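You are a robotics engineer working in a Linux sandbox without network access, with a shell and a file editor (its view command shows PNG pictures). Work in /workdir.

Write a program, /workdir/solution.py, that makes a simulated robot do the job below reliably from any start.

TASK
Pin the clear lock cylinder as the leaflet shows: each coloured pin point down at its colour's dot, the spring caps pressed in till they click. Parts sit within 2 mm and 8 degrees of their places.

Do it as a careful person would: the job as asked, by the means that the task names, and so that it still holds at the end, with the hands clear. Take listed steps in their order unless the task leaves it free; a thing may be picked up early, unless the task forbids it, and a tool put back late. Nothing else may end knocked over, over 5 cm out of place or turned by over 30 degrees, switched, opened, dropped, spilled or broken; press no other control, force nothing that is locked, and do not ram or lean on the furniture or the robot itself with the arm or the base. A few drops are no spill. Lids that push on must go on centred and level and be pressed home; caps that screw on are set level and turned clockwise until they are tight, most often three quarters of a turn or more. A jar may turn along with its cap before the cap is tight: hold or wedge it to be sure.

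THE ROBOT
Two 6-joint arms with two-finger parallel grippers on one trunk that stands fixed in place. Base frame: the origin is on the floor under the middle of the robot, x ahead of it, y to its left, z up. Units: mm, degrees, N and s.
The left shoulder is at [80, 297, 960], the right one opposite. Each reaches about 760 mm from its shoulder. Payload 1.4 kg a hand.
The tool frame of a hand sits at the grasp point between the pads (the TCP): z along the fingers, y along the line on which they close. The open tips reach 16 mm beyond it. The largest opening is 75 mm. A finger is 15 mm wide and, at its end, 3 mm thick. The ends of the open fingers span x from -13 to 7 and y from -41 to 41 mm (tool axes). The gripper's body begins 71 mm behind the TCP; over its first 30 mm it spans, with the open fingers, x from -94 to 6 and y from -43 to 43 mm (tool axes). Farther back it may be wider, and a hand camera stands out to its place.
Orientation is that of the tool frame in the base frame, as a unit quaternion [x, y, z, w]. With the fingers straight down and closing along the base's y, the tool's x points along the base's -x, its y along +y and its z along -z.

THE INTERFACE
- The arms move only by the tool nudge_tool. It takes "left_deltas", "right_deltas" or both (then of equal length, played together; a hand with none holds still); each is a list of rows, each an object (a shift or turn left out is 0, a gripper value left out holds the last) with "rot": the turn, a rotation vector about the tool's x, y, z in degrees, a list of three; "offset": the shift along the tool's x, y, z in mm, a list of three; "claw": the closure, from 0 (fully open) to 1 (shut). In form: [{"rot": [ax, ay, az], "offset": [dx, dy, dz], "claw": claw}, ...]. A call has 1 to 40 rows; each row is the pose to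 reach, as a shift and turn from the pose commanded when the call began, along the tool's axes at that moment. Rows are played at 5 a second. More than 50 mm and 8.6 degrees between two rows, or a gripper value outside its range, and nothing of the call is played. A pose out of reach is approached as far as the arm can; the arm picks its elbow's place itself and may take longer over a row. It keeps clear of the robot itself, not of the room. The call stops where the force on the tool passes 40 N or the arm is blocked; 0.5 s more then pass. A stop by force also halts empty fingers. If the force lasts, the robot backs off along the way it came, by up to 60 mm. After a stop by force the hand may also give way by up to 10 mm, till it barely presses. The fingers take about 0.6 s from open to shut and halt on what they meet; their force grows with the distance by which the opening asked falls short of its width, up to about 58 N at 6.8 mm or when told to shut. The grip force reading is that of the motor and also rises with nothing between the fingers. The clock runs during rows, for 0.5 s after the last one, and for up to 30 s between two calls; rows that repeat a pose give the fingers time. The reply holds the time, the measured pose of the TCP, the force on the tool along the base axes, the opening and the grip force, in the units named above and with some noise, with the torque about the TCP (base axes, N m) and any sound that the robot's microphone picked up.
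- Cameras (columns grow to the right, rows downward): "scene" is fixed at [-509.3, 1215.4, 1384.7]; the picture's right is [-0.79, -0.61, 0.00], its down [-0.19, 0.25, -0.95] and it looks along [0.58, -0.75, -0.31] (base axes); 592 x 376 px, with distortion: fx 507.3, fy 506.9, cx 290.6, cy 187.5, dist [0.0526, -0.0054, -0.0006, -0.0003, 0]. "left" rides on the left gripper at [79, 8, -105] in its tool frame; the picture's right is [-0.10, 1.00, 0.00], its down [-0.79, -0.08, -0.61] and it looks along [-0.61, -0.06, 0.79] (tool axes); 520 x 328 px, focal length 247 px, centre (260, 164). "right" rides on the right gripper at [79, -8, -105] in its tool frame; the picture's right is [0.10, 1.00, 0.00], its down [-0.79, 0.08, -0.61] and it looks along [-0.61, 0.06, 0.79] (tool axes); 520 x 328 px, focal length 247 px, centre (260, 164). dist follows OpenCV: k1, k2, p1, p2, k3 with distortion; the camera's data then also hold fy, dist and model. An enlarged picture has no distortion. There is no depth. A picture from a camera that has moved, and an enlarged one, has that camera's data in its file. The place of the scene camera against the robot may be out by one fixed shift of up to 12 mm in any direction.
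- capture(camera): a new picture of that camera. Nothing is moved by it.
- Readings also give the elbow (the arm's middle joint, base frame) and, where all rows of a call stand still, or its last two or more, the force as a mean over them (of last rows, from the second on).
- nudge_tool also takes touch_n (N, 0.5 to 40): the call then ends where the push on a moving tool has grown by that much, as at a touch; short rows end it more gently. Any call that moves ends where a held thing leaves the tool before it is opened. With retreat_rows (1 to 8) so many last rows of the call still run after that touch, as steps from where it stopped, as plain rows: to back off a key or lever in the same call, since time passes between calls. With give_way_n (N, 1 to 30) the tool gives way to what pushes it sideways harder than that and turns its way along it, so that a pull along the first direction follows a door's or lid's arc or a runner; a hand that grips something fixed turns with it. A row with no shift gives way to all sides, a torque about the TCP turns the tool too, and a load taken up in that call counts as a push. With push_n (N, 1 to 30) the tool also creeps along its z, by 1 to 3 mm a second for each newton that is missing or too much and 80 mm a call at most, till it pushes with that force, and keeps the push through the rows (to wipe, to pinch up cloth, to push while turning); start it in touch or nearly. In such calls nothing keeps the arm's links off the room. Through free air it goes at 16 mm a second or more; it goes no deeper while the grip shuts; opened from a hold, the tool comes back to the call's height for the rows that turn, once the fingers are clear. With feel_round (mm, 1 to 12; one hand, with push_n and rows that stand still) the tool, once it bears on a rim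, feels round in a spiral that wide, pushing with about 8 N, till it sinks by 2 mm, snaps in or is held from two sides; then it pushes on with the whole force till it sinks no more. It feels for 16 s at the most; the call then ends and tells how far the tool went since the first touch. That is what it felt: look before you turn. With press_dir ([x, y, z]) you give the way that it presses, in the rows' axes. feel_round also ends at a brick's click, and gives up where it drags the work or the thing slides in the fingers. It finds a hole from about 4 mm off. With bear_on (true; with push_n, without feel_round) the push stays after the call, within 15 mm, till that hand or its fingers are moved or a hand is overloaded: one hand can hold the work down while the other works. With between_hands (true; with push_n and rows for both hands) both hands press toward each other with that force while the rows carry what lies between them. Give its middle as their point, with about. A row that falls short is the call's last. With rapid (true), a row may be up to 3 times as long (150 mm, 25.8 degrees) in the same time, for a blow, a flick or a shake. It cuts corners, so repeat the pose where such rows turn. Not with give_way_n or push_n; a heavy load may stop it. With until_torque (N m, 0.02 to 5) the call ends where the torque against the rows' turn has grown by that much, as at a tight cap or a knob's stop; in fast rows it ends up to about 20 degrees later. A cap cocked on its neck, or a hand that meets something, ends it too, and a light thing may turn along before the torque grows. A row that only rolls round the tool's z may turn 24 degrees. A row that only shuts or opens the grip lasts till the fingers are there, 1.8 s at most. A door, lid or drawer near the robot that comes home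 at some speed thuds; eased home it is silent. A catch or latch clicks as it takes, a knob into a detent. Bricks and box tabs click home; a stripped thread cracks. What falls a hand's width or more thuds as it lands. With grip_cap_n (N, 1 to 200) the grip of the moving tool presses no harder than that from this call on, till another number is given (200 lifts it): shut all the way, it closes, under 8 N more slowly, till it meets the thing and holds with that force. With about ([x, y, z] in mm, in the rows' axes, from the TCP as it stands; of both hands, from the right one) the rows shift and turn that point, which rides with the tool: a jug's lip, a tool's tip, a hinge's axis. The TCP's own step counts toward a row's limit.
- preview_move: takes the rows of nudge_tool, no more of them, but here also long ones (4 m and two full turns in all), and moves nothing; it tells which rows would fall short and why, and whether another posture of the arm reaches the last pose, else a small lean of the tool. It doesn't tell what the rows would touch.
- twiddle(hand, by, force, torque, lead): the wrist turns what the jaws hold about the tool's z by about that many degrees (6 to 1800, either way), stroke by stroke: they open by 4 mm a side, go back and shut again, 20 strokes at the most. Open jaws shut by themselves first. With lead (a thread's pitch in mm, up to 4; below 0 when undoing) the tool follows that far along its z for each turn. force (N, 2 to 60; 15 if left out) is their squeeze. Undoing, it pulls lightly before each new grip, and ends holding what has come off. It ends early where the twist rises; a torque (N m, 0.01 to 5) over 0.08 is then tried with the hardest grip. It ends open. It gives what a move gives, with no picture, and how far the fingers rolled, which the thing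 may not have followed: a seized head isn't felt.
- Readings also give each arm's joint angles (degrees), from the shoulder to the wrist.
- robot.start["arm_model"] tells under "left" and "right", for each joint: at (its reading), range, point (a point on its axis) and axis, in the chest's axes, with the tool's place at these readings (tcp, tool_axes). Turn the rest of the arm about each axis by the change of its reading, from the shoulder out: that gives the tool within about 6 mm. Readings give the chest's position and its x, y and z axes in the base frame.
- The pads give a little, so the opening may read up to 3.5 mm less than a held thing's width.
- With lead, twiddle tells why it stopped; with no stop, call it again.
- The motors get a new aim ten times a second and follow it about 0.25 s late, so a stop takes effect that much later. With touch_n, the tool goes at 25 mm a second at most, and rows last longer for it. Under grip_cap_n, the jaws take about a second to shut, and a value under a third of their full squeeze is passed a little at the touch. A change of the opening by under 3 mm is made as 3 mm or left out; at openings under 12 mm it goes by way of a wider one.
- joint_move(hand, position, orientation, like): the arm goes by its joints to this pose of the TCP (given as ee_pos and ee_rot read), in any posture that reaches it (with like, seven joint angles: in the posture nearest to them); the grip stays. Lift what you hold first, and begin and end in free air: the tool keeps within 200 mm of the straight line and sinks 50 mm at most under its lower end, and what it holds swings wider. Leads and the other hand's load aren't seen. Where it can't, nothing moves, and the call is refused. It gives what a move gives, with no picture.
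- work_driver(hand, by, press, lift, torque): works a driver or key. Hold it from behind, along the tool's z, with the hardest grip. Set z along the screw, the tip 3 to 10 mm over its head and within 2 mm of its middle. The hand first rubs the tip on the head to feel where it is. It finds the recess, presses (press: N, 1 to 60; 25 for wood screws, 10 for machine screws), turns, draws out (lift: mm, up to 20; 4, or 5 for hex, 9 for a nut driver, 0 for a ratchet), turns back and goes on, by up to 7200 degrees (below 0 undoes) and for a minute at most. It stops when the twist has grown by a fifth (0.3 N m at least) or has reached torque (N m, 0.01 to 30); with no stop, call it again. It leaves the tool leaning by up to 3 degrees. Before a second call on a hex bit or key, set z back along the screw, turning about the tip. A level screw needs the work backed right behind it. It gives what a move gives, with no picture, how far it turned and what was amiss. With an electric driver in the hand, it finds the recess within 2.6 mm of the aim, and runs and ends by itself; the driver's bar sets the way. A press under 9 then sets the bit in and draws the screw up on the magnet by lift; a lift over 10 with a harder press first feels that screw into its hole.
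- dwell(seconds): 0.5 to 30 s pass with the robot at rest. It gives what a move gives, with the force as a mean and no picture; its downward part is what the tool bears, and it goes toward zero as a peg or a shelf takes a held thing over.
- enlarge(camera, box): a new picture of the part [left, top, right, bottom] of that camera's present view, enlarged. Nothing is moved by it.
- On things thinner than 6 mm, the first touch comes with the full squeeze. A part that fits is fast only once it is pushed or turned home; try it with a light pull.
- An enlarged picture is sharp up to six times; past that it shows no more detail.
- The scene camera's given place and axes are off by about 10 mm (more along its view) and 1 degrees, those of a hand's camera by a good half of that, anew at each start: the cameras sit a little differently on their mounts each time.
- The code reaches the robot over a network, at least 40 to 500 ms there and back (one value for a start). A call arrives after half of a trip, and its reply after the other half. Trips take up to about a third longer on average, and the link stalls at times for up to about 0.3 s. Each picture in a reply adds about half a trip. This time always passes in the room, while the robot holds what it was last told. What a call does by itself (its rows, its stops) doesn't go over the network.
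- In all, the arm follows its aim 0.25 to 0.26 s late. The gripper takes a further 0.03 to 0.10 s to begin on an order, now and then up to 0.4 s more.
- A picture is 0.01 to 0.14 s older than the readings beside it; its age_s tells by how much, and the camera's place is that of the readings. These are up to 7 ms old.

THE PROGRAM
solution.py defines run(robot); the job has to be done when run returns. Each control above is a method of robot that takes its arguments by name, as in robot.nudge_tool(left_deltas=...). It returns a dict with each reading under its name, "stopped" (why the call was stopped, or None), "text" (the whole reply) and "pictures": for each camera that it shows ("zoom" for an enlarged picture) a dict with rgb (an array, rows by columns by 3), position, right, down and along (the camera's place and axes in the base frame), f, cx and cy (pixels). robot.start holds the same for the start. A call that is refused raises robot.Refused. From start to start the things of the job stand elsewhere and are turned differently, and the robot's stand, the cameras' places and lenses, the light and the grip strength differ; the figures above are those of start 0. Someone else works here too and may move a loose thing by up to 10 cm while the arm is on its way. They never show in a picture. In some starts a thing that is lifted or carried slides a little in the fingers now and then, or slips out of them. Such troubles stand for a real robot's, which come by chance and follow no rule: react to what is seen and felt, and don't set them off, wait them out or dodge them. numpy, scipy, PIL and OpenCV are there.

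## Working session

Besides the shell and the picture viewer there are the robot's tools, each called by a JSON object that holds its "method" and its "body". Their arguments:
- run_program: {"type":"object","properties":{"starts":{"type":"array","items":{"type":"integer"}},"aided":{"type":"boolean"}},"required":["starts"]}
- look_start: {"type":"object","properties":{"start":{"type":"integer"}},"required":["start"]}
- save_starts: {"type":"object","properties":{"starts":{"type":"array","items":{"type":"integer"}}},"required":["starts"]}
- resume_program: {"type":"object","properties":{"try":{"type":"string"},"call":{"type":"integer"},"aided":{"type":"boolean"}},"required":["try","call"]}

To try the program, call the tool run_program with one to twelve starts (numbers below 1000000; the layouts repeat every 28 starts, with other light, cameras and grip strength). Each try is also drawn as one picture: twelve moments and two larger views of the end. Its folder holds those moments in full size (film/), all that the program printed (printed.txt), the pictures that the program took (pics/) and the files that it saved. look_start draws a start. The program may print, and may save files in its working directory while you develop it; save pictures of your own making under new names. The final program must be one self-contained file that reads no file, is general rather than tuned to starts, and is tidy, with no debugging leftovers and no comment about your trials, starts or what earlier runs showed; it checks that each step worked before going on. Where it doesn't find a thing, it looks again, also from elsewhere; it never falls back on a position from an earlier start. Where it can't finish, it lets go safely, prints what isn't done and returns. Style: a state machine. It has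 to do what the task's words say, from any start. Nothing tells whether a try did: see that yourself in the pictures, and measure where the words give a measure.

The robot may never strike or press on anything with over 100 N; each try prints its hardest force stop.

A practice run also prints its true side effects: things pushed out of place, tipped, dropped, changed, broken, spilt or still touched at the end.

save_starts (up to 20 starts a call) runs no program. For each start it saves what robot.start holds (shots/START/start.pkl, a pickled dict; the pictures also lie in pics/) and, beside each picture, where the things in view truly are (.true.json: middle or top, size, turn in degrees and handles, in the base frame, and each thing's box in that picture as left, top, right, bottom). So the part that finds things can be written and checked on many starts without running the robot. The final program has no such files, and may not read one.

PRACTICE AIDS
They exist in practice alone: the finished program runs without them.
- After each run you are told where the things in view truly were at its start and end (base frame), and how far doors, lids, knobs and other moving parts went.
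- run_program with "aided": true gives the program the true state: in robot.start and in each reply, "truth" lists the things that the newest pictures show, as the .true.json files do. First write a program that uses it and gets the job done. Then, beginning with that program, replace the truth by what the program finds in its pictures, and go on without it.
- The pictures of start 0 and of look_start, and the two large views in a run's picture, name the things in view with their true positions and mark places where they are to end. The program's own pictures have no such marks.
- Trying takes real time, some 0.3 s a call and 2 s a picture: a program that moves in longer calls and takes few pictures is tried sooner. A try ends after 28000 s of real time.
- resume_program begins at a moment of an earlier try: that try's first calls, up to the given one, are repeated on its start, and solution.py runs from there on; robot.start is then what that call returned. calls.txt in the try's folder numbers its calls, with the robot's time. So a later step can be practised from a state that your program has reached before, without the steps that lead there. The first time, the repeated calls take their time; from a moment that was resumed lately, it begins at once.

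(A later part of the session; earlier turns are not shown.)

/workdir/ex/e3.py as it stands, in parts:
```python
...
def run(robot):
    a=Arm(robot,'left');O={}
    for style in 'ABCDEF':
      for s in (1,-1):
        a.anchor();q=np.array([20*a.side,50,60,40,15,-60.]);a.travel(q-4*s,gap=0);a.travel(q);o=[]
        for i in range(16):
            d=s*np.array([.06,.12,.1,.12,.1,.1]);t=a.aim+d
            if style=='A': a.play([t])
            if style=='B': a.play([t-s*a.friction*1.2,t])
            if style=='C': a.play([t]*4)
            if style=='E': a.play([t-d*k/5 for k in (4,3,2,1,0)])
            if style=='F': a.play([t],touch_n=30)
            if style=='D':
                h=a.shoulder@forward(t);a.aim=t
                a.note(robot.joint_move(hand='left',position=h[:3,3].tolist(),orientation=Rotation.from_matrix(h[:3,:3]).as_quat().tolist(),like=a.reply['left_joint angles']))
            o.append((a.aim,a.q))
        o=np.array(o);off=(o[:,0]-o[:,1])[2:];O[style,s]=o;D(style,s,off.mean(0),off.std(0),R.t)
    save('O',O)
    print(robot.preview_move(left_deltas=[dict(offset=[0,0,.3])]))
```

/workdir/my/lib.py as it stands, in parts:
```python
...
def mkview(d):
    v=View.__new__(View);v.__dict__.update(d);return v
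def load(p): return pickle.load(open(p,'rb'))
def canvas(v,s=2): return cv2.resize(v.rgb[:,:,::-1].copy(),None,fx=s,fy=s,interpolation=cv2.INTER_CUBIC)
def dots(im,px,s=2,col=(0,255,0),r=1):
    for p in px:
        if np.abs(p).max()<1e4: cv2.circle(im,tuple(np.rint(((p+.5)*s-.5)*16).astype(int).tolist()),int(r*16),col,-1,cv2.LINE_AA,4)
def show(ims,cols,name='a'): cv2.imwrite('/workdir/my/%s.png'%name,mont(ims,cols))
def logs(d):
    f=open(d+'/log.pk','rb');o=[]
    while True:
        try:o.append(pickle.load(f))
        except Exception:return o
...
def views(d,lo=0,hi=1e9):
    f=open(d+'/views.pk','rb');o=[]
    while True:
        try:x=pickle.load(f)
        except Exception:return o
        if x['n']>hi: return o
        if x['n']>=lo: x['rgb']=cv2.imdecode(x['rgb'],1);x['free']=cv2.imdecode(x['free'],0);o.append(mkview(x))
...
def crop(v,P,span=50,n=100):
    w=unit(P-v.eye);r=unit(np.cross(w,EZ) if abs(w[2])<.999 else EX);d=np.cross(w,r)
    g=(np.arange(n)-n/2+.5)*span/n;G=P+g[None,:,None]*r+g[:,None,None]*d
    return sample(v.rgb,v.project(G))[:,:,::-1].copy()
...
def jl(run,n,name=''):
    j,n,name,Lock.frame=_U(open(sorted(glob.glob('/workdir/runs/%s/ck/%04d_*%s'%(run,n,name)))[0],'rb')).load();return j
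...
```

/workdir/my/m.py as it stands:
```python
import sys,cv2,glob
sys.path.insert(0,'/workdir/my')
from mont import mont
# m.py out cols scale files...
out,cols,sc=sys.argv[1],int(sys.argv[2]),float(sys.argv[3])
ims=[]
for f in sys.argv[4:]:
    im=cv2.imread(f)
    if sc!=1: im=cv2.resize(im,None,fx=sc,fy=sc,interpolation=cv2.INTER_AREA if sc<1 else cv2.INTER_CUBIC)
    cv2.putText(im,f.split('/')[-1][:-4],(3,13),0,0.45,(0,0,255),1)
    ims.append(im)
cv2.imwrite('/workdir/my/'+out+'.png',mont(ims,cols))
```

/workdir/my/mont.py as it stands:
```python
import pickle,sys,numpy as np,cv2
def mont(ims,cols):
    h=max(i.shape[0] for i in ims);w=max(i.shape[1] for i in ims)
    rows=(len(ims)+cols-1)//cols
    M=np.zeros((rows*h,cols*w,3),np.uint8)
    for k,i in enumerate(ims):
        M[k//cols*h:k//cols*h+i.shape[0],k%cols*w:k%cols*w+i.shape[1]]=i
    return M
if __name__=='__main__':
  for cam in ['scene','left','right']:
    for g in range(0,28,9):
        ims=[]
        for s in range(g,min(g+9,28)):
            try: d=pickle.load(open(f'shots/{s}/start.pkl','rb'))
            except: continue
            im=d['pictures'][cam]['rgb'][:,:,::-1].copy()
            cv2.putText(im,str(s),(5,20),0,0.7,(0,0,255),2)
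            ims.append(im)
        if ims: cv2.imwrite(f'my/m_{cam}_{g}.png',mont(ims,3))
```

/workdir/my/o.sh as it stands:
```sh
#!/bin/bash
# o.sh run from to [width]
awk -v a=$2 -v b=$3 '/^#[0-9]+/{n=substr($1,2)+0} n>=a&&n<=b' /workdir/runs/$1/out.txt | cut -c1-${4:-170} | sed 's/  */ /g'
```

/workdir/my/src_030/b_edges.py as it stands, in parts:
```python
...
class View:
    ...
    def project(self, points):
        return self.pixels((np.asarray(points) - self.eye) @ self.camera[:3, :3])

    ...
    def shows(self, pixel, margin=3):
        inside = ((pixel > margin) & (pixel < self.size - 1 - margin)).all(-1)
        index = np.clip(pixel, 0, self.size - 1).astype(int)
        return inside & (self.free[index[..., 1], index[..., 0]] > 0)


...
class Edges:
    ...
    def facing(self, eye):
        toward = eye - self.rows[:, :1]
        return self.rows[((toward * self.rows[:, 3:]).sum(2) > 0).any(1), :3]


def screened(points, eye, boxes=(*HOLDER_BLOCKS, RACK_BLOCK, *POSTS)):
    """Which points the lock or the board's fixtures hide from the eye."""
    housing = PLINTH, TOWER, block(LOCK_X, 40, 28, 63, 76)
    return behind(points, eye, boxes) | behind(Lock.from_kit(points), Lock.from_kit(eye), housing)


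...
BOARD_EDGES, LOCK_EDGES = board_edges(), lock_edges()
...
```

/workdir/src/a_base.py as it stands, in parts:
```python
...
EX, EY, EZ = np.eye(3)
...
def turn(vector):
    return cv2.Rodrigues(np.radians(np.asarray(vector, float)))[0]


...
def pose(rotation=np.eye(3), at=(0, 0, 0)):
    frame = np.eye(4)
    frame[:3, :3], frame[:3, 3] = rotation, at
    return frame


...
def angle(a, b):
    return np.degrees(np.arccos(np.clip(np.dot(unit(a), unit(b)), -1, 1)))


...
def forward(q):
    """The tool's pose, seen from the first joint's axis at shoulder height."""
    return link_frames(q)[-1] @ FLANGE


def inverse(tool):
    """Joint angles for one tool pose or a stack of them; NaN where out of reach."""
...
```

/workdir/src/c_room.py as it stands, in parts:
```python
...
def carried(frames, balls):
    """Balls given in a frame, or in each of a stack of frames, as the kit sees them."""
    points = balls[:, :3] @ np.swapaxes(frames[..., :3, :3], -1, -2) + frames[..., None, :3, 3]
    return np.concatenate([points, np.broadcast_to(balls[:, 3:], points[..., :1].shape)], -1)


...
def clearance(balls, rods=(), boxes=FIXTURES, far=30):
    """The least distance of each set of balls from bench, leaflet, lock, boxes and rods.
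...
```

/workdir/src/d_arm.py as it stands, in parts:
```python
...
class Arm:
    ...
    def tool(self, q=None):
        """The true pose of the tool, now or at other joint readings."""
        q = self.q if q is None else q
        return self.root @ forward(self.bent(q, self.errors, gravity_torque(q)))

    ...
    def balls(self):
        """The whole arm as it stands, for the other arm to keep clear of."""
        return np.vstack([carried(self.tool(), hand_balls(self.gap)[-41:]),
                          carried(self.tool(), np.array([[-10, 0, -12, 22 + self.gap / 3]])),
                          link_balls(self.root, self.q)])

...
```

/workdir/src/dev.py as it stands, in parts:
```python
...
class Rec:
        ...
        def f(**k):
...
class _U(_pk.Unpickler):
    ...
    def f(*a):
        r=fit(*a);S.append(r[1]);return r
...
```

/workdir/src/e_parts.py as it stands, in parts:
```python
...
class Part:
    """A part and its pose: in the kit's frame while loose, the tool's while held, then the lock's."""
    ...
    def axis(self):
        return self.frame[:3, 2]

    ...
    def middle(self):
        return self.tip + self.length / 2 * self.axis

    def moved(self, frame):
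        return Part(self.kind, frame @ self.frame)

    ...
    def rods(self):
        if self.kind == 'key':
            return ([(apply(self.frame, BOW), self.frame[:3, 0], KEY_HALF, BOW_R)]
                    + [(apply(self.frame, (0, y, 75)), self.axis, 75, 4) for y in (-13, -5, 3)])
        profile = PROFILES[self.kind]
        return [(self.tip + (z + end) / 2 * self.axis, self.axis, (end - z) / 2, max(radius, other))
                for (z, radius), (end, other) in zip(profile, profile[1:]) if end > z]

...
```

View /workdir/my/a.png

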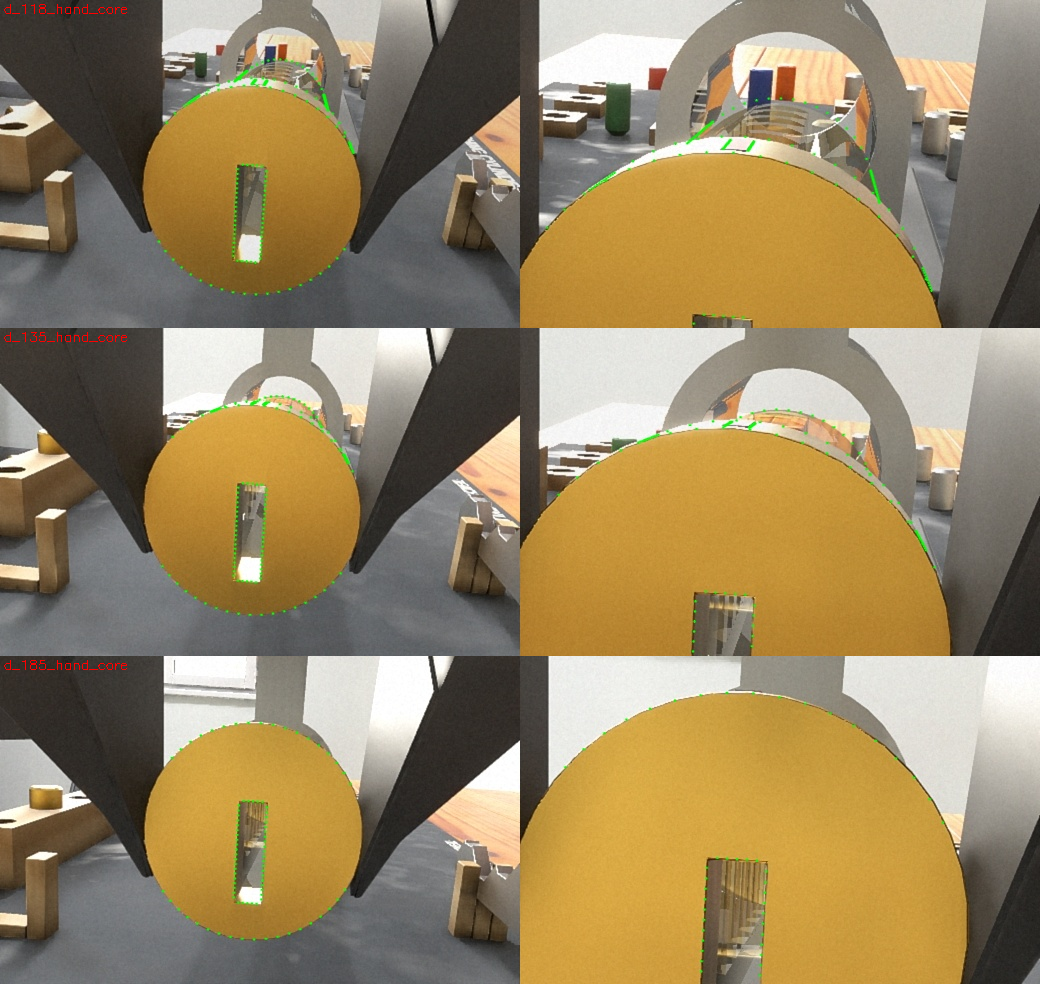

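```bash
cd /workdir && cat > /tmp/t.py <<'E'
exec(open('/workdir/my/lib.py').read())
for run,ns in(('032_start18',(113,114,115,116,140,142)),('032_start6',(113,114,115,126,204,205)),('032_start12',(114,115,116)),('032_start13',(114,115,116)),('032_start4',(116,117)),('032_start10',(118,119,136,137))):
    L=logs('/workdir/runs/'+run)
    for i in ns:
        name,k,r=L[i];print(run,i,name,r.get('time'),r.get('right_finger_gap'),r.get('right_grasp_force'),r.get('right_ft_force'),r.get('right_ft_torque'),r.get('right_ee_pos'),r.get('heard'))
run='032_start18';j=jl(run,114);a=j.arm;L=logs('/workdir/runs/'+run);name,k,r=L[115];q0=a.aim
print(r['text'][:300])
for i,w in enumerate(k['right_deltas']):
    q=inverse(forward(q0)@pose(turn(w['rot']),w['offset']));p=a.held.moved(a.tool(q));print(i+1,p.middle.round(),p.axis.round(2),clearance(carried(p.frame,p.balls()),j.rods()).round(1),q.round())
E
python3 /tmp/t.py; my/o.sh 032_start10 284 300
```

```text
032_start18 113 nudge_tool 207.7 48.9 52.5 [-1.5, -0.4, 2.9] [0.04, -0.1, 0.04] [317.3, -310.2, 774.2] None
032_start18 114 nudge_tool 210.5 48.9 53.1 [0.6, 0.1, -3.2] [0.0, 0.02, 0.03] [312.8, -310.1, 816.9] None
032_start18 115 nudge_tool 216.0 0.0 40.6 [0.5, -0.6, 1.1] [0.0, 0.01, 0.02] [416.8, -311.9, 833.9] None
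032_start18 116 joint_move 216.8 0.0 40.8 [-0.4, -0.1, -0.3] [-0.03, 0.0, 0.03] [416.8, -312.0, 833.8] None
032_start18 140 nudge_tool 250.2 55.2 52.8 [-1.0, 0.2, 0.9] [0.13, -0.06, 0.06] [422.6, -365.3, 779.4] None
032_start18 142 nudge_tool 254.8 55.2 53.3 [-1.1, -0.4, -2.1] [-0.24, 0.03, 0.03] [440.1, -281.8, 800.1] None
032_start6 113 nudge_tool 223.1 55.7 52.5 [0.3, 0.8, 0.3] [-0.04, 0.06, 0.04] [475.6, -412.9, 783.7] None
032_start6 114 nudge_tool 226.1 55.4 52.2 [0.1, 0.0, -4.6] [-0.16, 0.05, 0.01] [474.2, -410.8, 825.9] None
032_start6 115 nudge_tool 228.5 55.4 51.7 [-1.8, -0.2, -2.6] [-0.27, 0.03, -0.08] [500.3, -278.9, 802.2] None
032_start6 126 nudge_tool 241.0 55.4 51.8 [-2.8, 0.9, -3.1] [-0.25, -0.07, 0.01] [499.7, -267.1, 801.7] None
032_start6 204 nudge_tool 397.1 55.7 51.5 [-0.6, 0.1, 1.8] [0.01, -0.01, 0.02] [396.0, -285.7, 790.8] None
032_start6 205 nudge_tool 400.1 55.7 51.4 [0.5, -0.5, -3.9] [0.07, 0.12, -0.01] [395.0, -287.0, 834.8] None
032_start12 114 nudge_tool 195.0 55.1 50.9 [-0.2, 0.4, -3.9] [0.16, -0.05, 0.01] [422.4, -247.9, 825.9] None
032_start12 115 nudge_tool 204.6 55.1 50.8 [3.3, 0.3, -3.0] [-0.22, 0.12, -0.01] [432.1, -192.8, 841.5] None
032_start12 116 nudge_tool 206.6 55.1 50.8 [-0.3, -0.1, -2.2] [-0.23, 0.03, 0.0] [445.5, -179.2, 797.0] None
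032_start13 114 nudge_tool 207.2 55.2 54.2 [-2.1, 1.3, 0.6] [-0.04, 0.02, 0.05] [386.8, -378.9, 777.1] None
032_start13 115 nudge_tool 210.1 55.2 53.8 [-0.1, -0.2, -3.2] [-0.19, 0.0, 0.0] [387.9, -378.5, 820.2] None
032_start13 116 nudge_tool 212.8 55.2 53.8 [-4.2, 0.2, -3.0] [-0.26, -0.05, 0.04] [489.9, -283.5, 796.6] None
032_start4 116 nudge_tool 220.0 55.0 55.5 [0.8, -0.2, -4.7] [0.22, -0.08, 0.0] [477.8, -316.1, 823.3] None
032_start4 117 nudge_tool 229.4 55.0 54.9 [0.9, -0.3, -2.4] [-0.17, 0.19, -0.02] [451.7, -334.2, 829.9] None
032_start10 118 nudge_tool 226.6 48.7 59.8 [-0.3, -0.1, -4.7] [0.02, -0.03, 0.01] [427.4, -234.1, 822.2] None
032_start10 119 nudge_tool 231.3 48.7 59.0 [-2.2, -0.9, -3.0] [0.04, -0.03, 0.02] [486.2, -144.4, 819.0] None
032_start10 136 nudge_tool 261.4 55.4 58.5 [0.0, -0.2, -4.6] [-0.15, -0.01, 0.02] [483.5, -211.8, 819.9] None
032_start10 137 nudge_tool 263.3 55.4 59.1 [-3.6, -1.7, -1.8] [-0.24, 0.05, 0.0] [489.6, -134.0, 796.0] None
time: 216.0
left_ee_pos: [251.1, 492.1, 999.1]
left_ee_rot: [-0.384, 0.918, 0.035, 0.087]
left_ft_force: [-0.1, 0.9, -0.3]
left_ft_torque: [0.04, -0.03, 0.0]
left_finger_gap: 0.0
left_grasp_force: 37.0
left_joint angles: [-45.3, -0.5, 0.0, 99.8, 69.9, 89.8, 0.1]
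left_elbow: [72.0, 313.1, 1224.1]
rig
1 [-131. -209.   81.] [0.97 0.23 0.03] 25.6 [  8.   9. 135.  25. -13.  -8.]
2 [-129. -207.   81.] [0.99 0.17 0.03] 26.6 [  7.  10. 133.  27. -13.  -4.]
3 [-126. -205.   81.] [1.   0.09 0.03] 28.0 [  6.  12. 131.  29. -13.  -0.]
4 [-123. -204.   82.] [1.   0.   0.02] 29.7 [  6.  13. 129.  31. -12.   4.]
5 [-120. -202.   82.] [ 1.   -0.08  0.01] 29.0 [  5.  14. 127.  33. -12.   9.]
6 [-116. -201.   83.] [ 0.99 -0.16  0.  ] 27.8 [  5.  16. 124.  35. -11.  13.]
7 [-113. -199.   83.] [ 0.97 -0.25 -0.01] 26.8 [  4.  17. 122.  37. -11.  17.]
8 [-109. -198.   84.] [ 0.95 -0.33 -0.02] 26.0 [  3.  19. 120.  40. -11.  22.]
9 [-105. -197.   84.] [ 0.91 -0.4  -0.03] 25.4 [  3.  20. 118.  42. -10.  26.]
10 [-101. -196.   85.] [ 0.88 -0.48 -0.04] 25.0 [  2.  22. 115.  44. -10.  30.]
11 [ -96. -195.   86.] [ 0.83 -0.55 -0.05] 24.8 [  1.  23. 113.  46.  -9.  35.]
12 [ -92. -194.   86.] [ 0.78 -0.62 -0.06] 24.8 [  1.  24. 111.  48.  -9.  39.]
13 [ -87. -194.   87.] [ 0.73 -0.68 -0.08] 24.9 [  0.  26. 109.  50.  -9.  43.]
14 [ -82. -194.   87.] [ 0.66 -0.74 -0.09] 25.3 [ -1.  27. 106.  52.  -8.  48.]
15 [ -77. -195.   88.] [ 0.6  -0.8  -0.09] 25.8 [ -1.  29. 104.  54.  -8.  52.]
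16 [ -72. -195.   88.] [ 0.53 -0.84 -0.1 ] 26.4 [ -2.  30. 102.  56.  -7.  56.]
17 [ -67. -196.   88.] [ 0.45 -0.89 -0.11] 27.1 [ -2.  31. 100.  58.  -7.  60.]
18 [ -62. -197.   89.] [ 0.37 -0.92 -0.11] 28.0 [-3. 33. 98. 60. -7. 65.]
19 [ -57. -199.   89.] [ 0.29 -0.95 -0.11] 28.8 [-4. 34. 95. 62. -6. 69.]
20 [ -52. -201.   89.] [ 0.21 -0.97 -0.11] 29.6 [-4. 36. 93. 64. -6. 73.]
21 [ -47. -203.   89.] [ 0.13 -0.99 -0.11] 30.0 [-5. 37. 91. 66. -6. 77.]
22 [ -43. -206.   89.] [ 0.04 -0.99 -0.1 ] 30.0 [-6. 39. 89. 68. -5. 82.]
23 [ -38. -209.   89.] [-0.04 -0.99 -0.09] 30.0 [-6. 40. 87. 70. -5. 86.]
24 [ -34. -212.   88.] [-0.13 -0.99 -0.08] 30.0 [-7. 41. 84. 72. -4. 90.]
25 [ -29. -216.   88.] [-0.21 -0.98 -0.07] 30.0 [-7. 43. 82. 74. -4. 94.]
26 [ -25. -219.   87.] [-0.29 -0.95 -0.05] 30.0 [-8. 44. 80. 76. -4. 99.]
27 [ -22. -223.   87.] [-0.36 -0.93 -0.04] 30.0 [ -9.  45.  78.  78.  -3. 102.]
28 [ -20. -226.   86.] [-0.41 -0.91 -0.02] 30.0 [ -9.  46.  77.  79.  -3. 105.]
29 [ -18. -228.   86.] [-0.45 -0.89 -0.01] 30.0 [ -9.  47.  76.  80.  -3. 107.]
30 [ -17. -229.   86.] [-0.46 -0.89 -0.01] 30.0 [ -9.  47.  75.  80.  -3. 108.]
#285 loc left OK 0.96 [-0.3 -0.6 -0.3] lock [-0.3 0.2 0. ]
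#285 fit 0.86 (0.86 1) orange(-46.9,352.1,14.2 h-49 t0) d [0.1 0. 0. ] [-0. -0.1 -0. ]
#285 discord [0.06]
#285 == grasp t=528
#286 glide pad [-46.3 353.7 20.5] miss [ 0.9 0. 0.3 0.2 -0.2 -0.2] F [0.3, -0.6, 1.4] gap 22.3
#286 trim pad [-46.3 353.7 20.5] miss [ 0.9 0. 0.3 0.2 -0.2 -0.2] F [0.3, -0.6, 1.4] gap 22.3
#287 grip pad [-46.1 353.9 20.6] F [0.3, -0.3, 1.6] gap 10.4
#288 glide tip [-49.7 353.4 26.4] [ 0.4 -0.5] F [1.4, 0.3, -1.3] gap 10.4
#288 == carry t=534
#291 loc left OK 0.88 [0.3 0.2 0.1] lock [-0.3 0.2 0.1]
#292 fit 0.83 (0.77 37) orange(6.4,-0.1,16.3 h179 t154) d [ 2.2 -0.1 -0.8] [-0.1 1.2 0. ]
#292 == drop_in t=539
#293 glide tip [ -7.3 50.4 132.8] [ 0.5 -0.6] F [4.0, -1.2, -0.4] gap 10.4
#294 trim tip [ -6.8 50.3 132.4] [ 0.4 -0.4] F [1.5, -0.4, -0.2] gap 10.4
#295 glide tip [ -7.1 49.7 127.6] [ 0.1 -0.2] F [3.0, -1.1, 0.9] gap 10.4
#296 heard: thud
#296 lean tip [ -7.5 50.2 124.3] [ 0.3 -0.3] F [-0.6, 0.4, -0.4] gap 10.4
#297 glide tip [ -7.6 49.8 116.2] [ 0.4 -0.2] F [1.2, -0.5, 0.8] gap 10.4
#298 grip pad [ -3.6 49. 136.2] F [0.7, -0.7, 2.6] gap 22.3
#299 glide pad [ -5. 49.4 156.9] miss [ 1.2 -0.9 5. -0.2 -0.6 -0. ] F [-0.3, -0.2, -0.8] gap 22.3
#299 == choose t=554
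#299 PLAN green(-149.1,200.0,23.5 h-8 t0) left chamber 0 cost 1.91 0.8 0.01 w 12 22 z [ 0.42 0. -0.91] [ -9. 6. 149. -7. -3. 1.]
#299 == approach t=554
```

```bash
cd /workdir && for s in 10 4; do echo "=== $s"; grep -E "PLAN|Setback|SELECT|== lay_down" runs/032_start$s/out.txt | sed 's/  */ /g' | cut -c1-150 | awk '/Setback/{print prev; print; next} /SELECT|mat None|lay_down/{print} {prev=$0}' | uniq; ls runs/032_start$s/*FAIL*; done; grep -m1 SELECT runs/032_start4/out.txt;  grep -m1 SELECT runs/032_start10/out.txt
```

```text
=== 10
#106 SELECT {'core': 1, 'key': 1, 'driver': 6, 'cap': 6, 'red': 1, 'yellow': 1, 'green': 1, 'orange': 1, 'blue': 1, 'purple': 1} 0.2 cap62 cap59 key56
#109 PLAN core(-69.7,-283.6,37.2 [-1.8 -0.9 80.9]) right mat None cost 14.62 1.75 2.05 w 49.4 59.4 z [ 0. -1. -0.] [ 8. 45. 89. 48. -0. 19.]
#122 == lay_down t=231
#535 PLAN cap(-167.0,-42.9,14.0 h43 t58) right chamber 4 cost 2.79 2.0 0.78 w 16 26 z [ 0.97 0. -0.26] [50. 42. 96. 29. -9. 11.]
Setback: the cap is not where it was seen
#557 SELECT {'cap': 1} 0.33 
#574 SELECT {'cap': 1} 0.3 
#631 SELECT {'cap': 1} 0.2 cap21
#631 PLAN cap(15.1,287.3,22.4 h-24 t62) left chamber 1 cost 1.96 1.2 0.17 w 16 26 z [ 0.82 0. -0.57] [-1. 62. 57. 58. 9. 18.]
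Setback: the cap is not where it was seen
#652 SELECT {'cap': 1} 0.33 
#669 SELECT {'cap': 1} 0.3 
#725 SELECT {'cap': 1} 0.2 
#759 PLAN cap(-121.9,75.9,30.7 h-150 t0) left chamber 1 cost 5.95 5.4 0.54 w 16 26 z [ 0.17 0. -0.98] [-30. 25. 115. 23. -3. 1.]
Setback: the cap lies otherwise than was thought
#820 SELECT {'cap': 1} 0.2 cap53
#820 PLAN cap(-111.9,70.1,30.9 h175 t0) left chamber 1 cost 7.3 6.0 1.3 w 16 26 z [ 0.71 0. -0.71] [-30. 10. 152. -35. -3. 0.]
Setback: the cap lies otherwise than was thought
#854 PLAN cap(-122.0,75.9,30.7 h158 t0) left chamber 2 cost 5.86 5.4 0.45 w 16 26 z [ 0.17 0. -0.98] [-30. 25. 115. 23. -3. 1.]
Setback: the cap is not where it was seen
#873 SELECT {'cap': 1} 0.33 
#889 SELECT {'cap': 1} 0.3 
#947 SELECT {'cap': 1} 0.2 
#947 PLAN cap(-146.4,-88.6,18.5 h81 t84) right mat None cost 24.73 6 10.34 w 10.2 16.2 z [ 1. 0. -0.] [ 49. 37. 109. 22. -13. -31.]
#959 == lay_down t=1783
#963 PLAN cap(-42.3,-215.7,18.0 h28 t84) right chamber 4 cost 6.17 4.4 1.76 w 16 26 z [ 1. 0. -0.09] [19. 60. 63. 60. 1. -8.]
Setback: the cap lies otherwise than was thought
runs/032_start10/d_539_pre_cap_FAIL.jpg
runs/032_start10/d_635_pre_cap_FAIL.jpg
runs/032_start10/d_857_pre_cap_FAIL.jpg
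=== 4
#104 SELECT {'core': 1, 'key': 1, 'driver': 6, 'cap': 6, 'red': 1, 'yellow': 1, 'green': 1, 'orange': 1, 'blue': 1, 'purple': 1} 0.2 cap59 cap57 blu52
#353 PLAN driver(119.2,378.3,10.0 h-98 t0) left chamber 2 cost 8.88 7.6 0.33 w 12 22 z [ 0.57 0. -0.82] [ -5. 55. 77. 15. -14. 21.]
Setback: the driver is not where it was seen
#373 SELECT {'driver': 1} 0.33 dri47
#410 PLAN driver(-158.6,70.8,19.7 h-134 t78) left chamber 4 cost 8.6 5.6 1.2 w 12 22 z [ 1. 0. -0.09] [-61. 38. 111. 0. 3. 69.]
Setback: the driver is not where it was seen
#430 SELECT {'driver': 1} 0.33 
#447 SELECT {'driver': 1} 0.3 dri30
#447 PLAN driver(-120.8,286.4,24.9 h-1 t89) left chamber 4 cost 8.48 5.6 1.08 w 12 22 z [ 1. 0. -0.09] [-30. 55. 76. 63. 16. -33.]
Setback: the driver is not where it was seen
#467 SELECT {'driver': 1} 0.33 
#484 SELECT {'driver': 1} 0.3 dri39
#507 PLAN driver(-6.8,249.6,17.0 h-18 t89) left mat None cost 27.37 6.8 2.97 w 12 22 z [1. 0. 0.09] [-25. 63. 55. 55. 1. -7.]
Setback: the driver is not where it was seen
#528 SELECT {'driver': 1} 0.33 dri44
#554 PLAN cap(115.3,358.6,8.5 h-106 t69) left chamber 0 cost 10.56 6.4 4.16 w 16 26 z [ 1. 0. -0.09] [-10. 58. 69. 34. -16. 89.]
Setback: the cap is not where it was seen
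#575 SELECT {'cap': 1} 0.33 
#592 SELECT {'cap': 1} 0.3 
#650 SELECT {'cap': 1} 0.2 cap40
#737 PLAN cap(-151.8,-47.8,18.2 h-72 t84) right mat None cost 18.71 6 4.23 w 10.2 20.2 z [ 1. 0. -0.] [ 16. 19. 137. 13. -6. 84.]
#750 == lay_down t=1485
#786 PLAN cap(-91.6,-74.8,18.0 h-106 t84) right mat None cost 25.87 7 6.97 w 37 47 z [ 0. -1. -0.] [ 15. 35. 109. 29. -11. 26.]
#795 == lay_down t=1586
#799 PLAN cap(-24.4,-141.9,18.0 h-27 t84) right chamber 4 cost 6.26 4.2 2.04 w 16 26 z [ 0.98 0. -0.17] [-2. 58. 67. 58. 1. 21.]
Setback: the cap lies otherwise than was thought
runs/032_start4/d_356_pre_driver_FAIL.jpg
runs/032_start4/d_413_pre_driver_FAIL.jpg
runs/032_start4/d_451_pre_driver_FAIL.jpg
runs/032_start4/d_510_pre_driver_FAIL.jpg
runs/032_start4/d_557_pre_cap_FAIL.jpg
#104 SELECT {'core': 1, 'key': 1, 'driver': 6, 'cap': 6, 'red': 1, 'yellow': 1, 'green': 1, 'orange': 1, 'blue': 1, 'purple': 1} 0.2 cap59 cap57 blu52 key50 gre49 pur48 dri48 yel47 dri47 dri47 red44 cor44 cap43 cap43 dri41 dri40 dri39 ora38 cap38 cap20
#106 SELECT {'core': 1, 'key': 1, 'driver': 6, 'cap': 6, 'red': 1, 'yellow': 1, 'green': 1, 'orange': 1, 'blue': 1, 'purple': 1} 0.2 cap62 cap59 key56 yel54 blu50 dri49 cap47 red45 pur45 dri45 ora43 gre42 dri42 cap41 cap40 dri40 cor39 dri39 cap37 dri31
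```

```bash
cd /workdir/runs && python3 ../my/m.py a 3 0.9 032_start10/d_539_pre_cap_FAIL.jpg 032_start10/d_635_pre_cap_FAIL.jpg 032_start10/d_762_pre* 032_start10/d_824_pre* 032_start10/d_857_pre_cap_FAIL.jpg 032_start10/d_966_pre* 032_start4/*FAIL* 032_start4/d_802_pre*; for n in 539 762 824 857 966; do ../my/o.sh 032_start10 $n $n 150 | grep -E "loc|fit|disc"; done; for n in 356 413 451 510 557 802; do ../my/o.sh 032_start4 $n $n 150| grep -E "loc|fit|disc"; done; grep -m1 LOOSE 032_start4/out.txt; grep -m1 LOOSE 032_start10/out.txt
```

```text
#539 loc right OK 0.86 [ 0.2 0.1 -0.1] lock [-0. 0. 0.2]
#539 fit 0.13 (0.13 35) cap(-165.6,-43.1,14.5 h39 t60) d [ 1.4 -0.3 0.4] [ 2.2 -3.7 -0. ]
#762 loc left OK 0.85 [ 2.5 -1.2 1.5] lock [-0.1 0.1 0.1]
#762 fit 0.57 (0.07 23) cap(-111.9,70.1,30.9 h175 t0) d [10. -5.9 0.2] [-0.1 -0. 0. ]
#762 discord [0.02]
#824 loc left OK 0.91 [ 0.7 -1.2 1.4] lock [-0. 0.2 0.1]
#824 fit 0.96 (0.09 23) cap(-122.2,76.0,30.6 h166 t0) d [-10.2 5.9 -0.3] [-0. 0. -0.]
#824 discord [0.06]
#857 loc left OK 0.71 [ 6.4 -3.7 4.3] lock [0.6 2.4 0.8]
#857 fit 0.14 (0.14 23) cap(-121.3,74.0,30.7 h163 t0) d [ 0.6 -1.9 0. ] [0. 0. 0.]
#966 loc right OK 0.94 [0.2 0. 0.3] lock [-0.2 0.2 0.2]
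#966 fit 0.78 (0.46 35) cap(-40.9,-220.3,18.0 h23 t84) d [ 1.4 -4.6 0.1] [ 3.9 -4.3 89.4]
#966 discord [0.]
#356 loc left OK 0.92 [ 0.5 -0.4 0.6] lock [-0.1 0.2 0.1]
#356 fit 0.92 (0.92 1) driver(119.0,378.1,10.2 h-88 t0) d [-0.2 -0.1 0.2] [0. 0. 0.]
#413 loc left OK 0.97 [-0.4 -0.3 0.2] lock [-0.2 0.1 0.1]
#413 fit 0.43 (0.43 35) driver(-159.2,70.6,19.9 h-134 t78) d [-0.6 -0.2 0.1] [-0.1 0.2 -0. ]
#451 loc left OK 0.93 [ 0.8 -0.2 -0.1] lock [0. 0.3 0.1]
#451 fit 0.33 (0.33 35) driver(-120.4,287.7,25.0 h0 t90) d [0.3 1.3 0.1] [0.4 1.1 0. ]
#510 loc left OK 0.95 [-0.6 0.4 0.3] lock [0. 0.4 0.2]
#510 fit 0.05 (0.05 35) driver(-3.4,248.2,17.0 h-18 t89) d [ 3.5 -1.4 0.1] [ 0.2 -0.5 0. ]
#557 loc left OK 0.96 [-0.2 -0.8 -0. ] lock [-0.1 0.3 0. ]
#557 fit 0.23 (0.11 35) cap(114.1,359.4,7.9 h-91 t72) d [-1.2 0.8 -0.6] [ 2. 14.6 3.9]
#802 loc right OK 0.88 [ 0.6 -0.3 0. ] lock [-0.3 0.1 0. ]
#802 fit 0.77 (0.13 35) cap(-33.4,-150.5,18.0 h-36 t83) d [-9. -8.6 0. ] [-0.5 -8.5 -0.9]
#802 discord [0.01]
#104 LOOSE {} cap(-122.0,34.0,30.6 h-108 t0) cap(-122.0,118.1,30.8 h-96 t0) blue(-59.9,240.0,26.6 h-121 t0) key(81.9,-181.2,44.9 [-0.2 -0.3 -0. ]) green(-124.9,149.0,23.5 h-105 t0) purple(-60.0,185.0,28.1 h-31 t0) driver(-6.8,249.6,17.0 h-18 t89) yellow(-153.9,270.1,22.2 h128 t0) driver(1.0,202.9,21.1 h33 t0) driver(59.1,308.0,21.1 h120 t0) red(-121.0,348.0,9.6 h104 t0) core(-39.3,-236.3,37.5 [  0.2  -2.3 162.6]) cap(-91.6,-74.8,18.0 h-106 t84) cap(-145.2,-6.6,18.3 h88 t85) driver(119.2,378.3,10.0 h-98 t0) driver(-158.6,70.8,19.7 h-134 t78) driver(112.2,163.0,21.0 h109 t0) orange(-35.9,353.1,14.1 h110 t0) cap(-151.8,-47.8,18.2 h-72 t84) cap(115.3,358.6,8.5 h-106 t69)
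#106 LOOSE {} cap(-121.9,33.9,30.6 h-130 t0) cap(-121.9,75.9,30.7 h-150 t0) key(82.1,-181.1,44.6 [-0.  -0.4  0.1]) yellow(-139.0,251.1,22.0 h130 t0) blue(-60.0,239.9,26.7 h42 t0) driver(13.0,393.0,10.1 h-6 t0) cap(-146.4,-88.6,18.5 h81 t84) red(-99.0,375.0,9.5 h69 t0) purple(-60.0,184.9,28.1 h71 t0) driver(115.1,381.0,10.2 h75 t0) orange(-47.0,352.1,14.1 h-19 t0) green(-149.1,200.0,23.5 h-8 t0) driver(-21.9,185.9,21.1 h48 t0) cap(-153.4,0.6,17.3 h172 t90) cap(-148.0,124.9,18.4 h-136 t85) driver(0.1,247.0,21.0 h-142 t0) core(-69.7,-283.6,37.2 [-1.8 -0.9 80.9]) driver(54.1,240.0,21.0 h-50 t0) cap(-167.0,-42.9,14.0 h43 t58) driver(83.2,184.9,21.1 h-79 t0)
```

View /workdir/my/a.png

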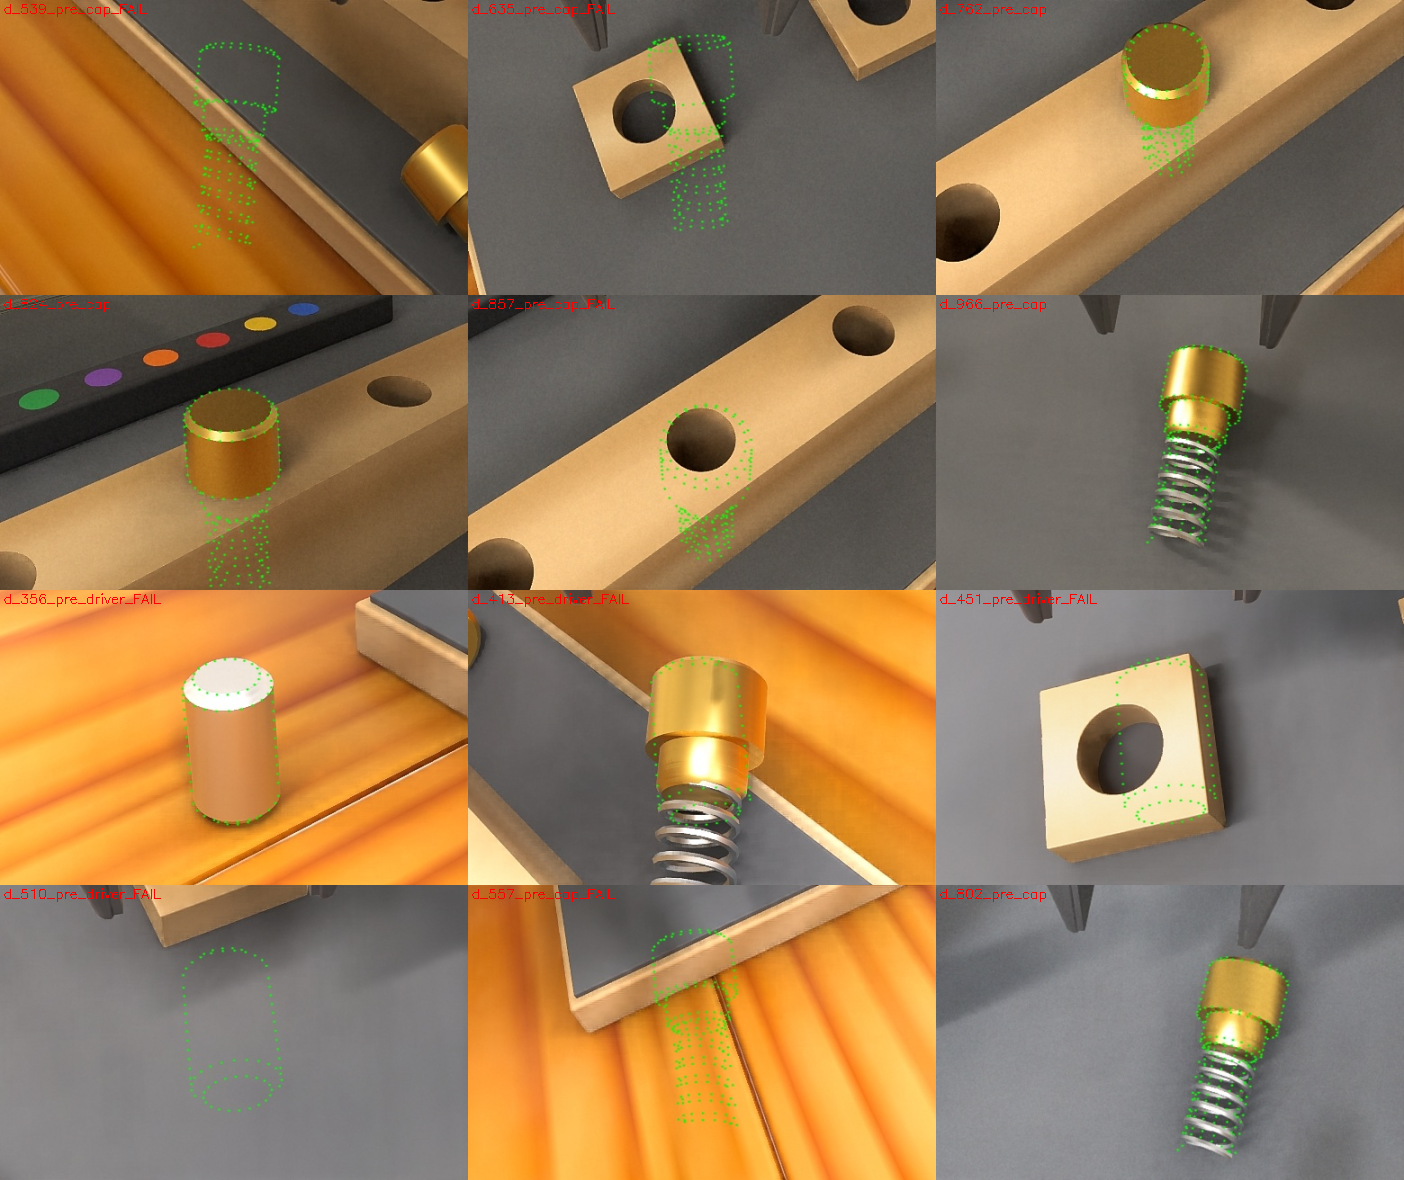

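```bash
cd /workdir && export OMP_NUM_THREADS=1 OPENBLAS_NUM_THREADS=1; cat > /tmp/t.py <<'E'
exec(open('/workdir/my/lib.py').read())
for k in (4,10):
    print(k,[(round(s,2),kind,Part(kind,f).middle.round(),round(angle(f[:3,2],EZ))) for s,kind,f in load('/workdir/sur/w%d.pkl'%k) if kind in('cap',)])
run='032_start10';L=logs('/workdir/runs/'+run)
for i in (759,760,761,762,763,854,855,856,857,858):
    name,k,r=L[i];print(i,name,r.get('time'),r.get('left_ee_pos'),r.get('left_ft_force'),r.get('left_ft_torque'),r.get('left_joint angles'))
V=views('/workdir/runs/'+run,761,762)+views('/workdir/runs/'+run,856,857)
ims=[]
for v in V:
    im=canvas(v,1.3)
    for E in (BOARD_EDGES,LOCK_EDGES):
        P=E.facing(v.eye)[:,0];px=v.project(P[~screened(P,v.eye)]);dots(im,px[v.shows(px)],1.3)
    ims.append(im[::-1,::-1].copy())
show(ims,2)
E
python3 /tmp/t.py; grep -A1 -E "^#(528|484|650) SELECT" runs/032_start4/out.txt | grep LOOSE
```

```text
4 [(0.6, 'cap', array([-122.,   34.,   31.]), 1), (0.6, 'cap', array([-122.,  118.,   31.]), 0), (np.float64(0.45), 'cap', array([-145.,   -7.,   18.]), 85), (np.float64(0.43), 'cap', array([-92., -75.,  18.]), 84), (np.float64(0.38), 'cap', array([-152.,   77.,   18.]), 83), (np.float64(0.37), 'cap', array([-152.,  -48.,   18.]), 84)]
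10 [(0.61, 'cap', array([-122.,   76.,   31.]), 1), (0.58, 'cap', array([-122.,   34.,   31.]), 0), (np.float64(0.48), 'cap', array([-146.,  -88.,   18.]), 84), (np.float64(0.45), 'cap', array([-153.,    1.,   17.]), 90), (np.float64(0.43), 'cap', array([-148.,  125.,   18.]), 84), (np.float64(0.41), 'cap', array([-167.,  -43.,   14.]), 57)]
759 nudge_tool 1397.7 [495.8, 71.5, 926.5] [-5.6, 2.6, -1.1] [-0.08, -0.01, -0.02] [26.0, 47.1, 0.0, 50.1, 66.9, 91.6, 25.7]
760 nudge_tool 1406.4 [378.0, 109.3, 843.3] [3.4, -0.7, 0.2] [0.09, 0.04, 0.03] [29.7, 21.5, 0.0, 110.7, 29.8, 87.1, -0.6]
761 capture None None None None None
762 enlarge None None None None None
763 nudge_tool 1411.8 [378.0, 109.7, 881.2] [-0.2, 0.4, -1.9] [0.0, -0.05, 0.0] [29.7, 18.2, 0.0, 105.8, 38.3, 87.1, -0.7]
854 nudge_tool 1579.4 [496.0, 105.2, 922.7] [0.9, 0.2, -0.2] [0.01, 0.01, -0.01] [21.8, 48.8, 0.0, 47.6, 71.9, 89.0, 21.3]
855 nudge_tool 1588.7 [376.6, 111.9, 842.2] [3.4, -2.2, -0.7] [0.07, -0.01, 0.04] [29.4, 21.4, 0.0, 111.2, 29.8, 86.8, -1.0]
856 capture None None None None None
857 enlarge None None None None None
858 nudge_tool 1594.5 [376.5, 113.1, 878.2] [0.1, 0.6, -1.5] [0.02, -0.05, 0.0] [29.2, 18.4, 0.0, 106.2, 38.3, 86.7, -1.2]
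#484 LOOSE {} cap(-122.0,34.0,30.6 h-108 t0) cap(-122.0,118.1,30.8 h-96 t0) driver(-6.8,249.6,17.0 h-18 t89) cap(-91.6,-74.8,18.0 h-106 t84) cap(-145.2,-6.6,18.3 h88 t85) cap(-151.8,-47.8,18.2 h-72 t84) cap(115.3,358.6,8.5 h-106 t69) driver(83.2,240.0,21.0 h-65 t0)
#528 LOOSE {} cap(-122.0,34.0,30.6 h-108 t0) cap(-122.0,118.1,30.8 h-96 t0) cap(-91.6,-74.8,18.0 h-106 t84) cap(-145.2,-6.6,18.3 h88 t85) cap(-151.8,-47.8,18.2 h-72 t84) cap(115.3,358.6,8.5 h-106 t69) driver(-24.8,297.2,17.0 h99 t90)
#650 LOOSE {} cap(-122.0,34.0,30.6 h-108 t0) cap(-122.0,118.1,30.8 h-96 t0) cap(-91.6,-74.8,18.0 h-106 t84) cap(-145.2,-6.6,18.3 h88 t85) cap(-151.8,-47.8,18.2 h-72 t84) cap(-151.9,76.8,17.9 h-142 t84)
```

View /workdir/my/a.png

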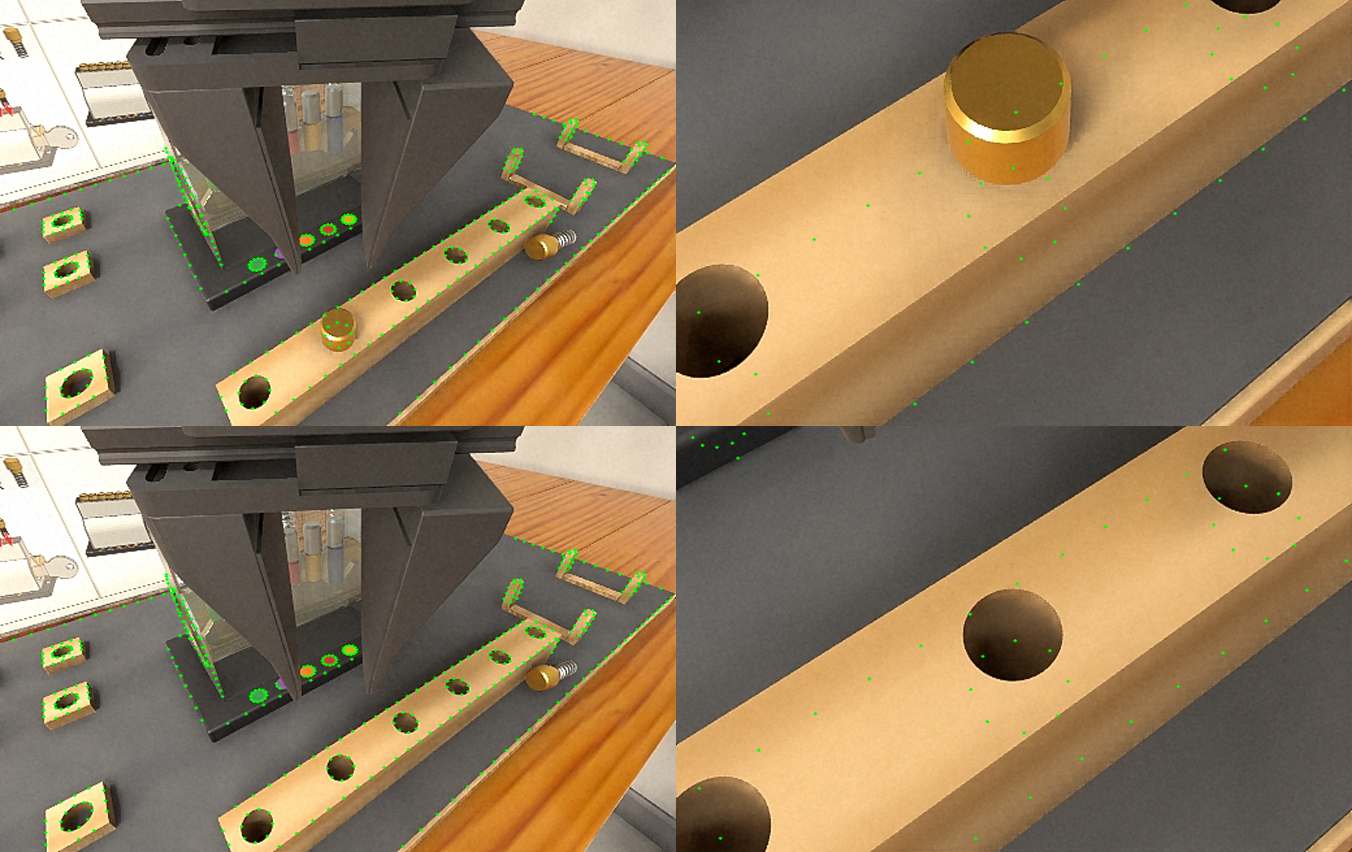

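```bash
cd /workdir && export OMP_NUM_THREADS=1 OPENBLAS_NUM_THREADS=1; cat > /tmp/t.py <<'E'
exec(open('/workdir/my/lib.py').read())
run='032_start10';L=logs('/workdir/runs/'+run)
print(L[760][2]['text'][-500:]);print(L[761][2]['text'][:600]);print(L[762][1],L[762][2]['text'][:600])
j=jl(run,759,'approach');a=j.arms[0];q0=a.aim;k=L[760][1]
for i,w in enumerate(k['left_deltas']):
    q=inverse(forward(q0)@pose(turn(w['rot']),w['offset']));print(i+1,a.tool(q)[:3,3].round(),q.round(1),w.get('claw'))
P=np.array([-175,-45,10.]);ims=[]
f=open('/workdir/runs/'+run+'/views.pk','rb')
while True:
    x=pickle.load(f)
    if x['n']>560: break
    if x['camera'] is None or x['n']<50: continue
    v=mkview(x);v.free=cv2.imdecode(x['free'],0)
    if v.shows(v.project(P),10) and not screened(P[None],v.eye)[0]:
        v.rgb=cv2.imdecode(x['rgb'],1);im=crop(v,P,130,150);cv2.putText(im,str(x['n']),(2,12),0,.45,(0,0,255));ims.append(im)
print(len(ims));show(ims[:54],9)
E
python3 /tmp/t.py
```

```text
0.6]
left_elbow: [162.0, 242.0, 1206.0]
right_ee_pos: [248.1, -492.6, 996.1]
right_ee_rot: [0.382, 0.92, -0.035, 0.081]
right_ft_force: [-0.4, -1.2, 0.7]
right_ft_torque: [0.01, 0.01, -0.02]
right_finger_gap: 0.0
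right_grasp_force: 45.5
right_joint angles: [-45.5, -0.3, 0.0, 100.3, 69.9, 90.1, -0.4]
right_elbow: [73.0, -312.9, 1224.0]
left joints allow a turn about the tool's z of: [120.0, -120.0]
chest position: [-0.0, -0.1, 960.0]
chest axes: [[1.0, 0.0, 0.0], [0.0, 1.0, 0.0], [0.0, 0.0, 1.0]]
taken
{'camera': 'left', 'box': [189, 25, 332, 115]} 3.64 times; it has an f, cx and cy of its own
1 [ -4.  33. 179.] [-25.9  48.9  46.1  70.3   1.9 -25.5] None
2 [ -7.  28. 200.] [-26.3  51.1  37.3  76.9   1.1 -25.3] None
3 [ -9.  27. 213.] [-26.6  47.3  41.   74.4   0.7 -22.8] None
4 [-17.  28. 197.] [-27.1  43.   52.3  67.2   0.1 -19. ] None
5 [-29.  31. 179.] [-27.6  38.7  63.6  60.   -0.5 -15.2] None
6 [-45.  37. 161.] [-28.1  34.5  74.7  52.9  -1.1 -11.5] None
7 [-62.  44. 143.] [-28.6  30.7  84.9  46.4  -1.7  -8.2] None
8 [-80.  52. 127.] [-29.   27.3  94.   40.6  -2.2  -5.1] None
9 [-97.  60. 113.] [-29.3  24.4 101.6  35.7  -2.6  -2.6] None
10 [-110.   66.  103.] [-29.6  22.3 107.   32.3  -2.9  -0.8] 0.6533333333333333
11 [-118.   71.   97.] [-29.7  21.  110.5  30.   -3.1   0.4] 0.6533333333333333
12 [-123.   73.   94.] [-29.8  20.3 112.3  28.9  -3.2   1. ] 0.6533333333333333
11
```

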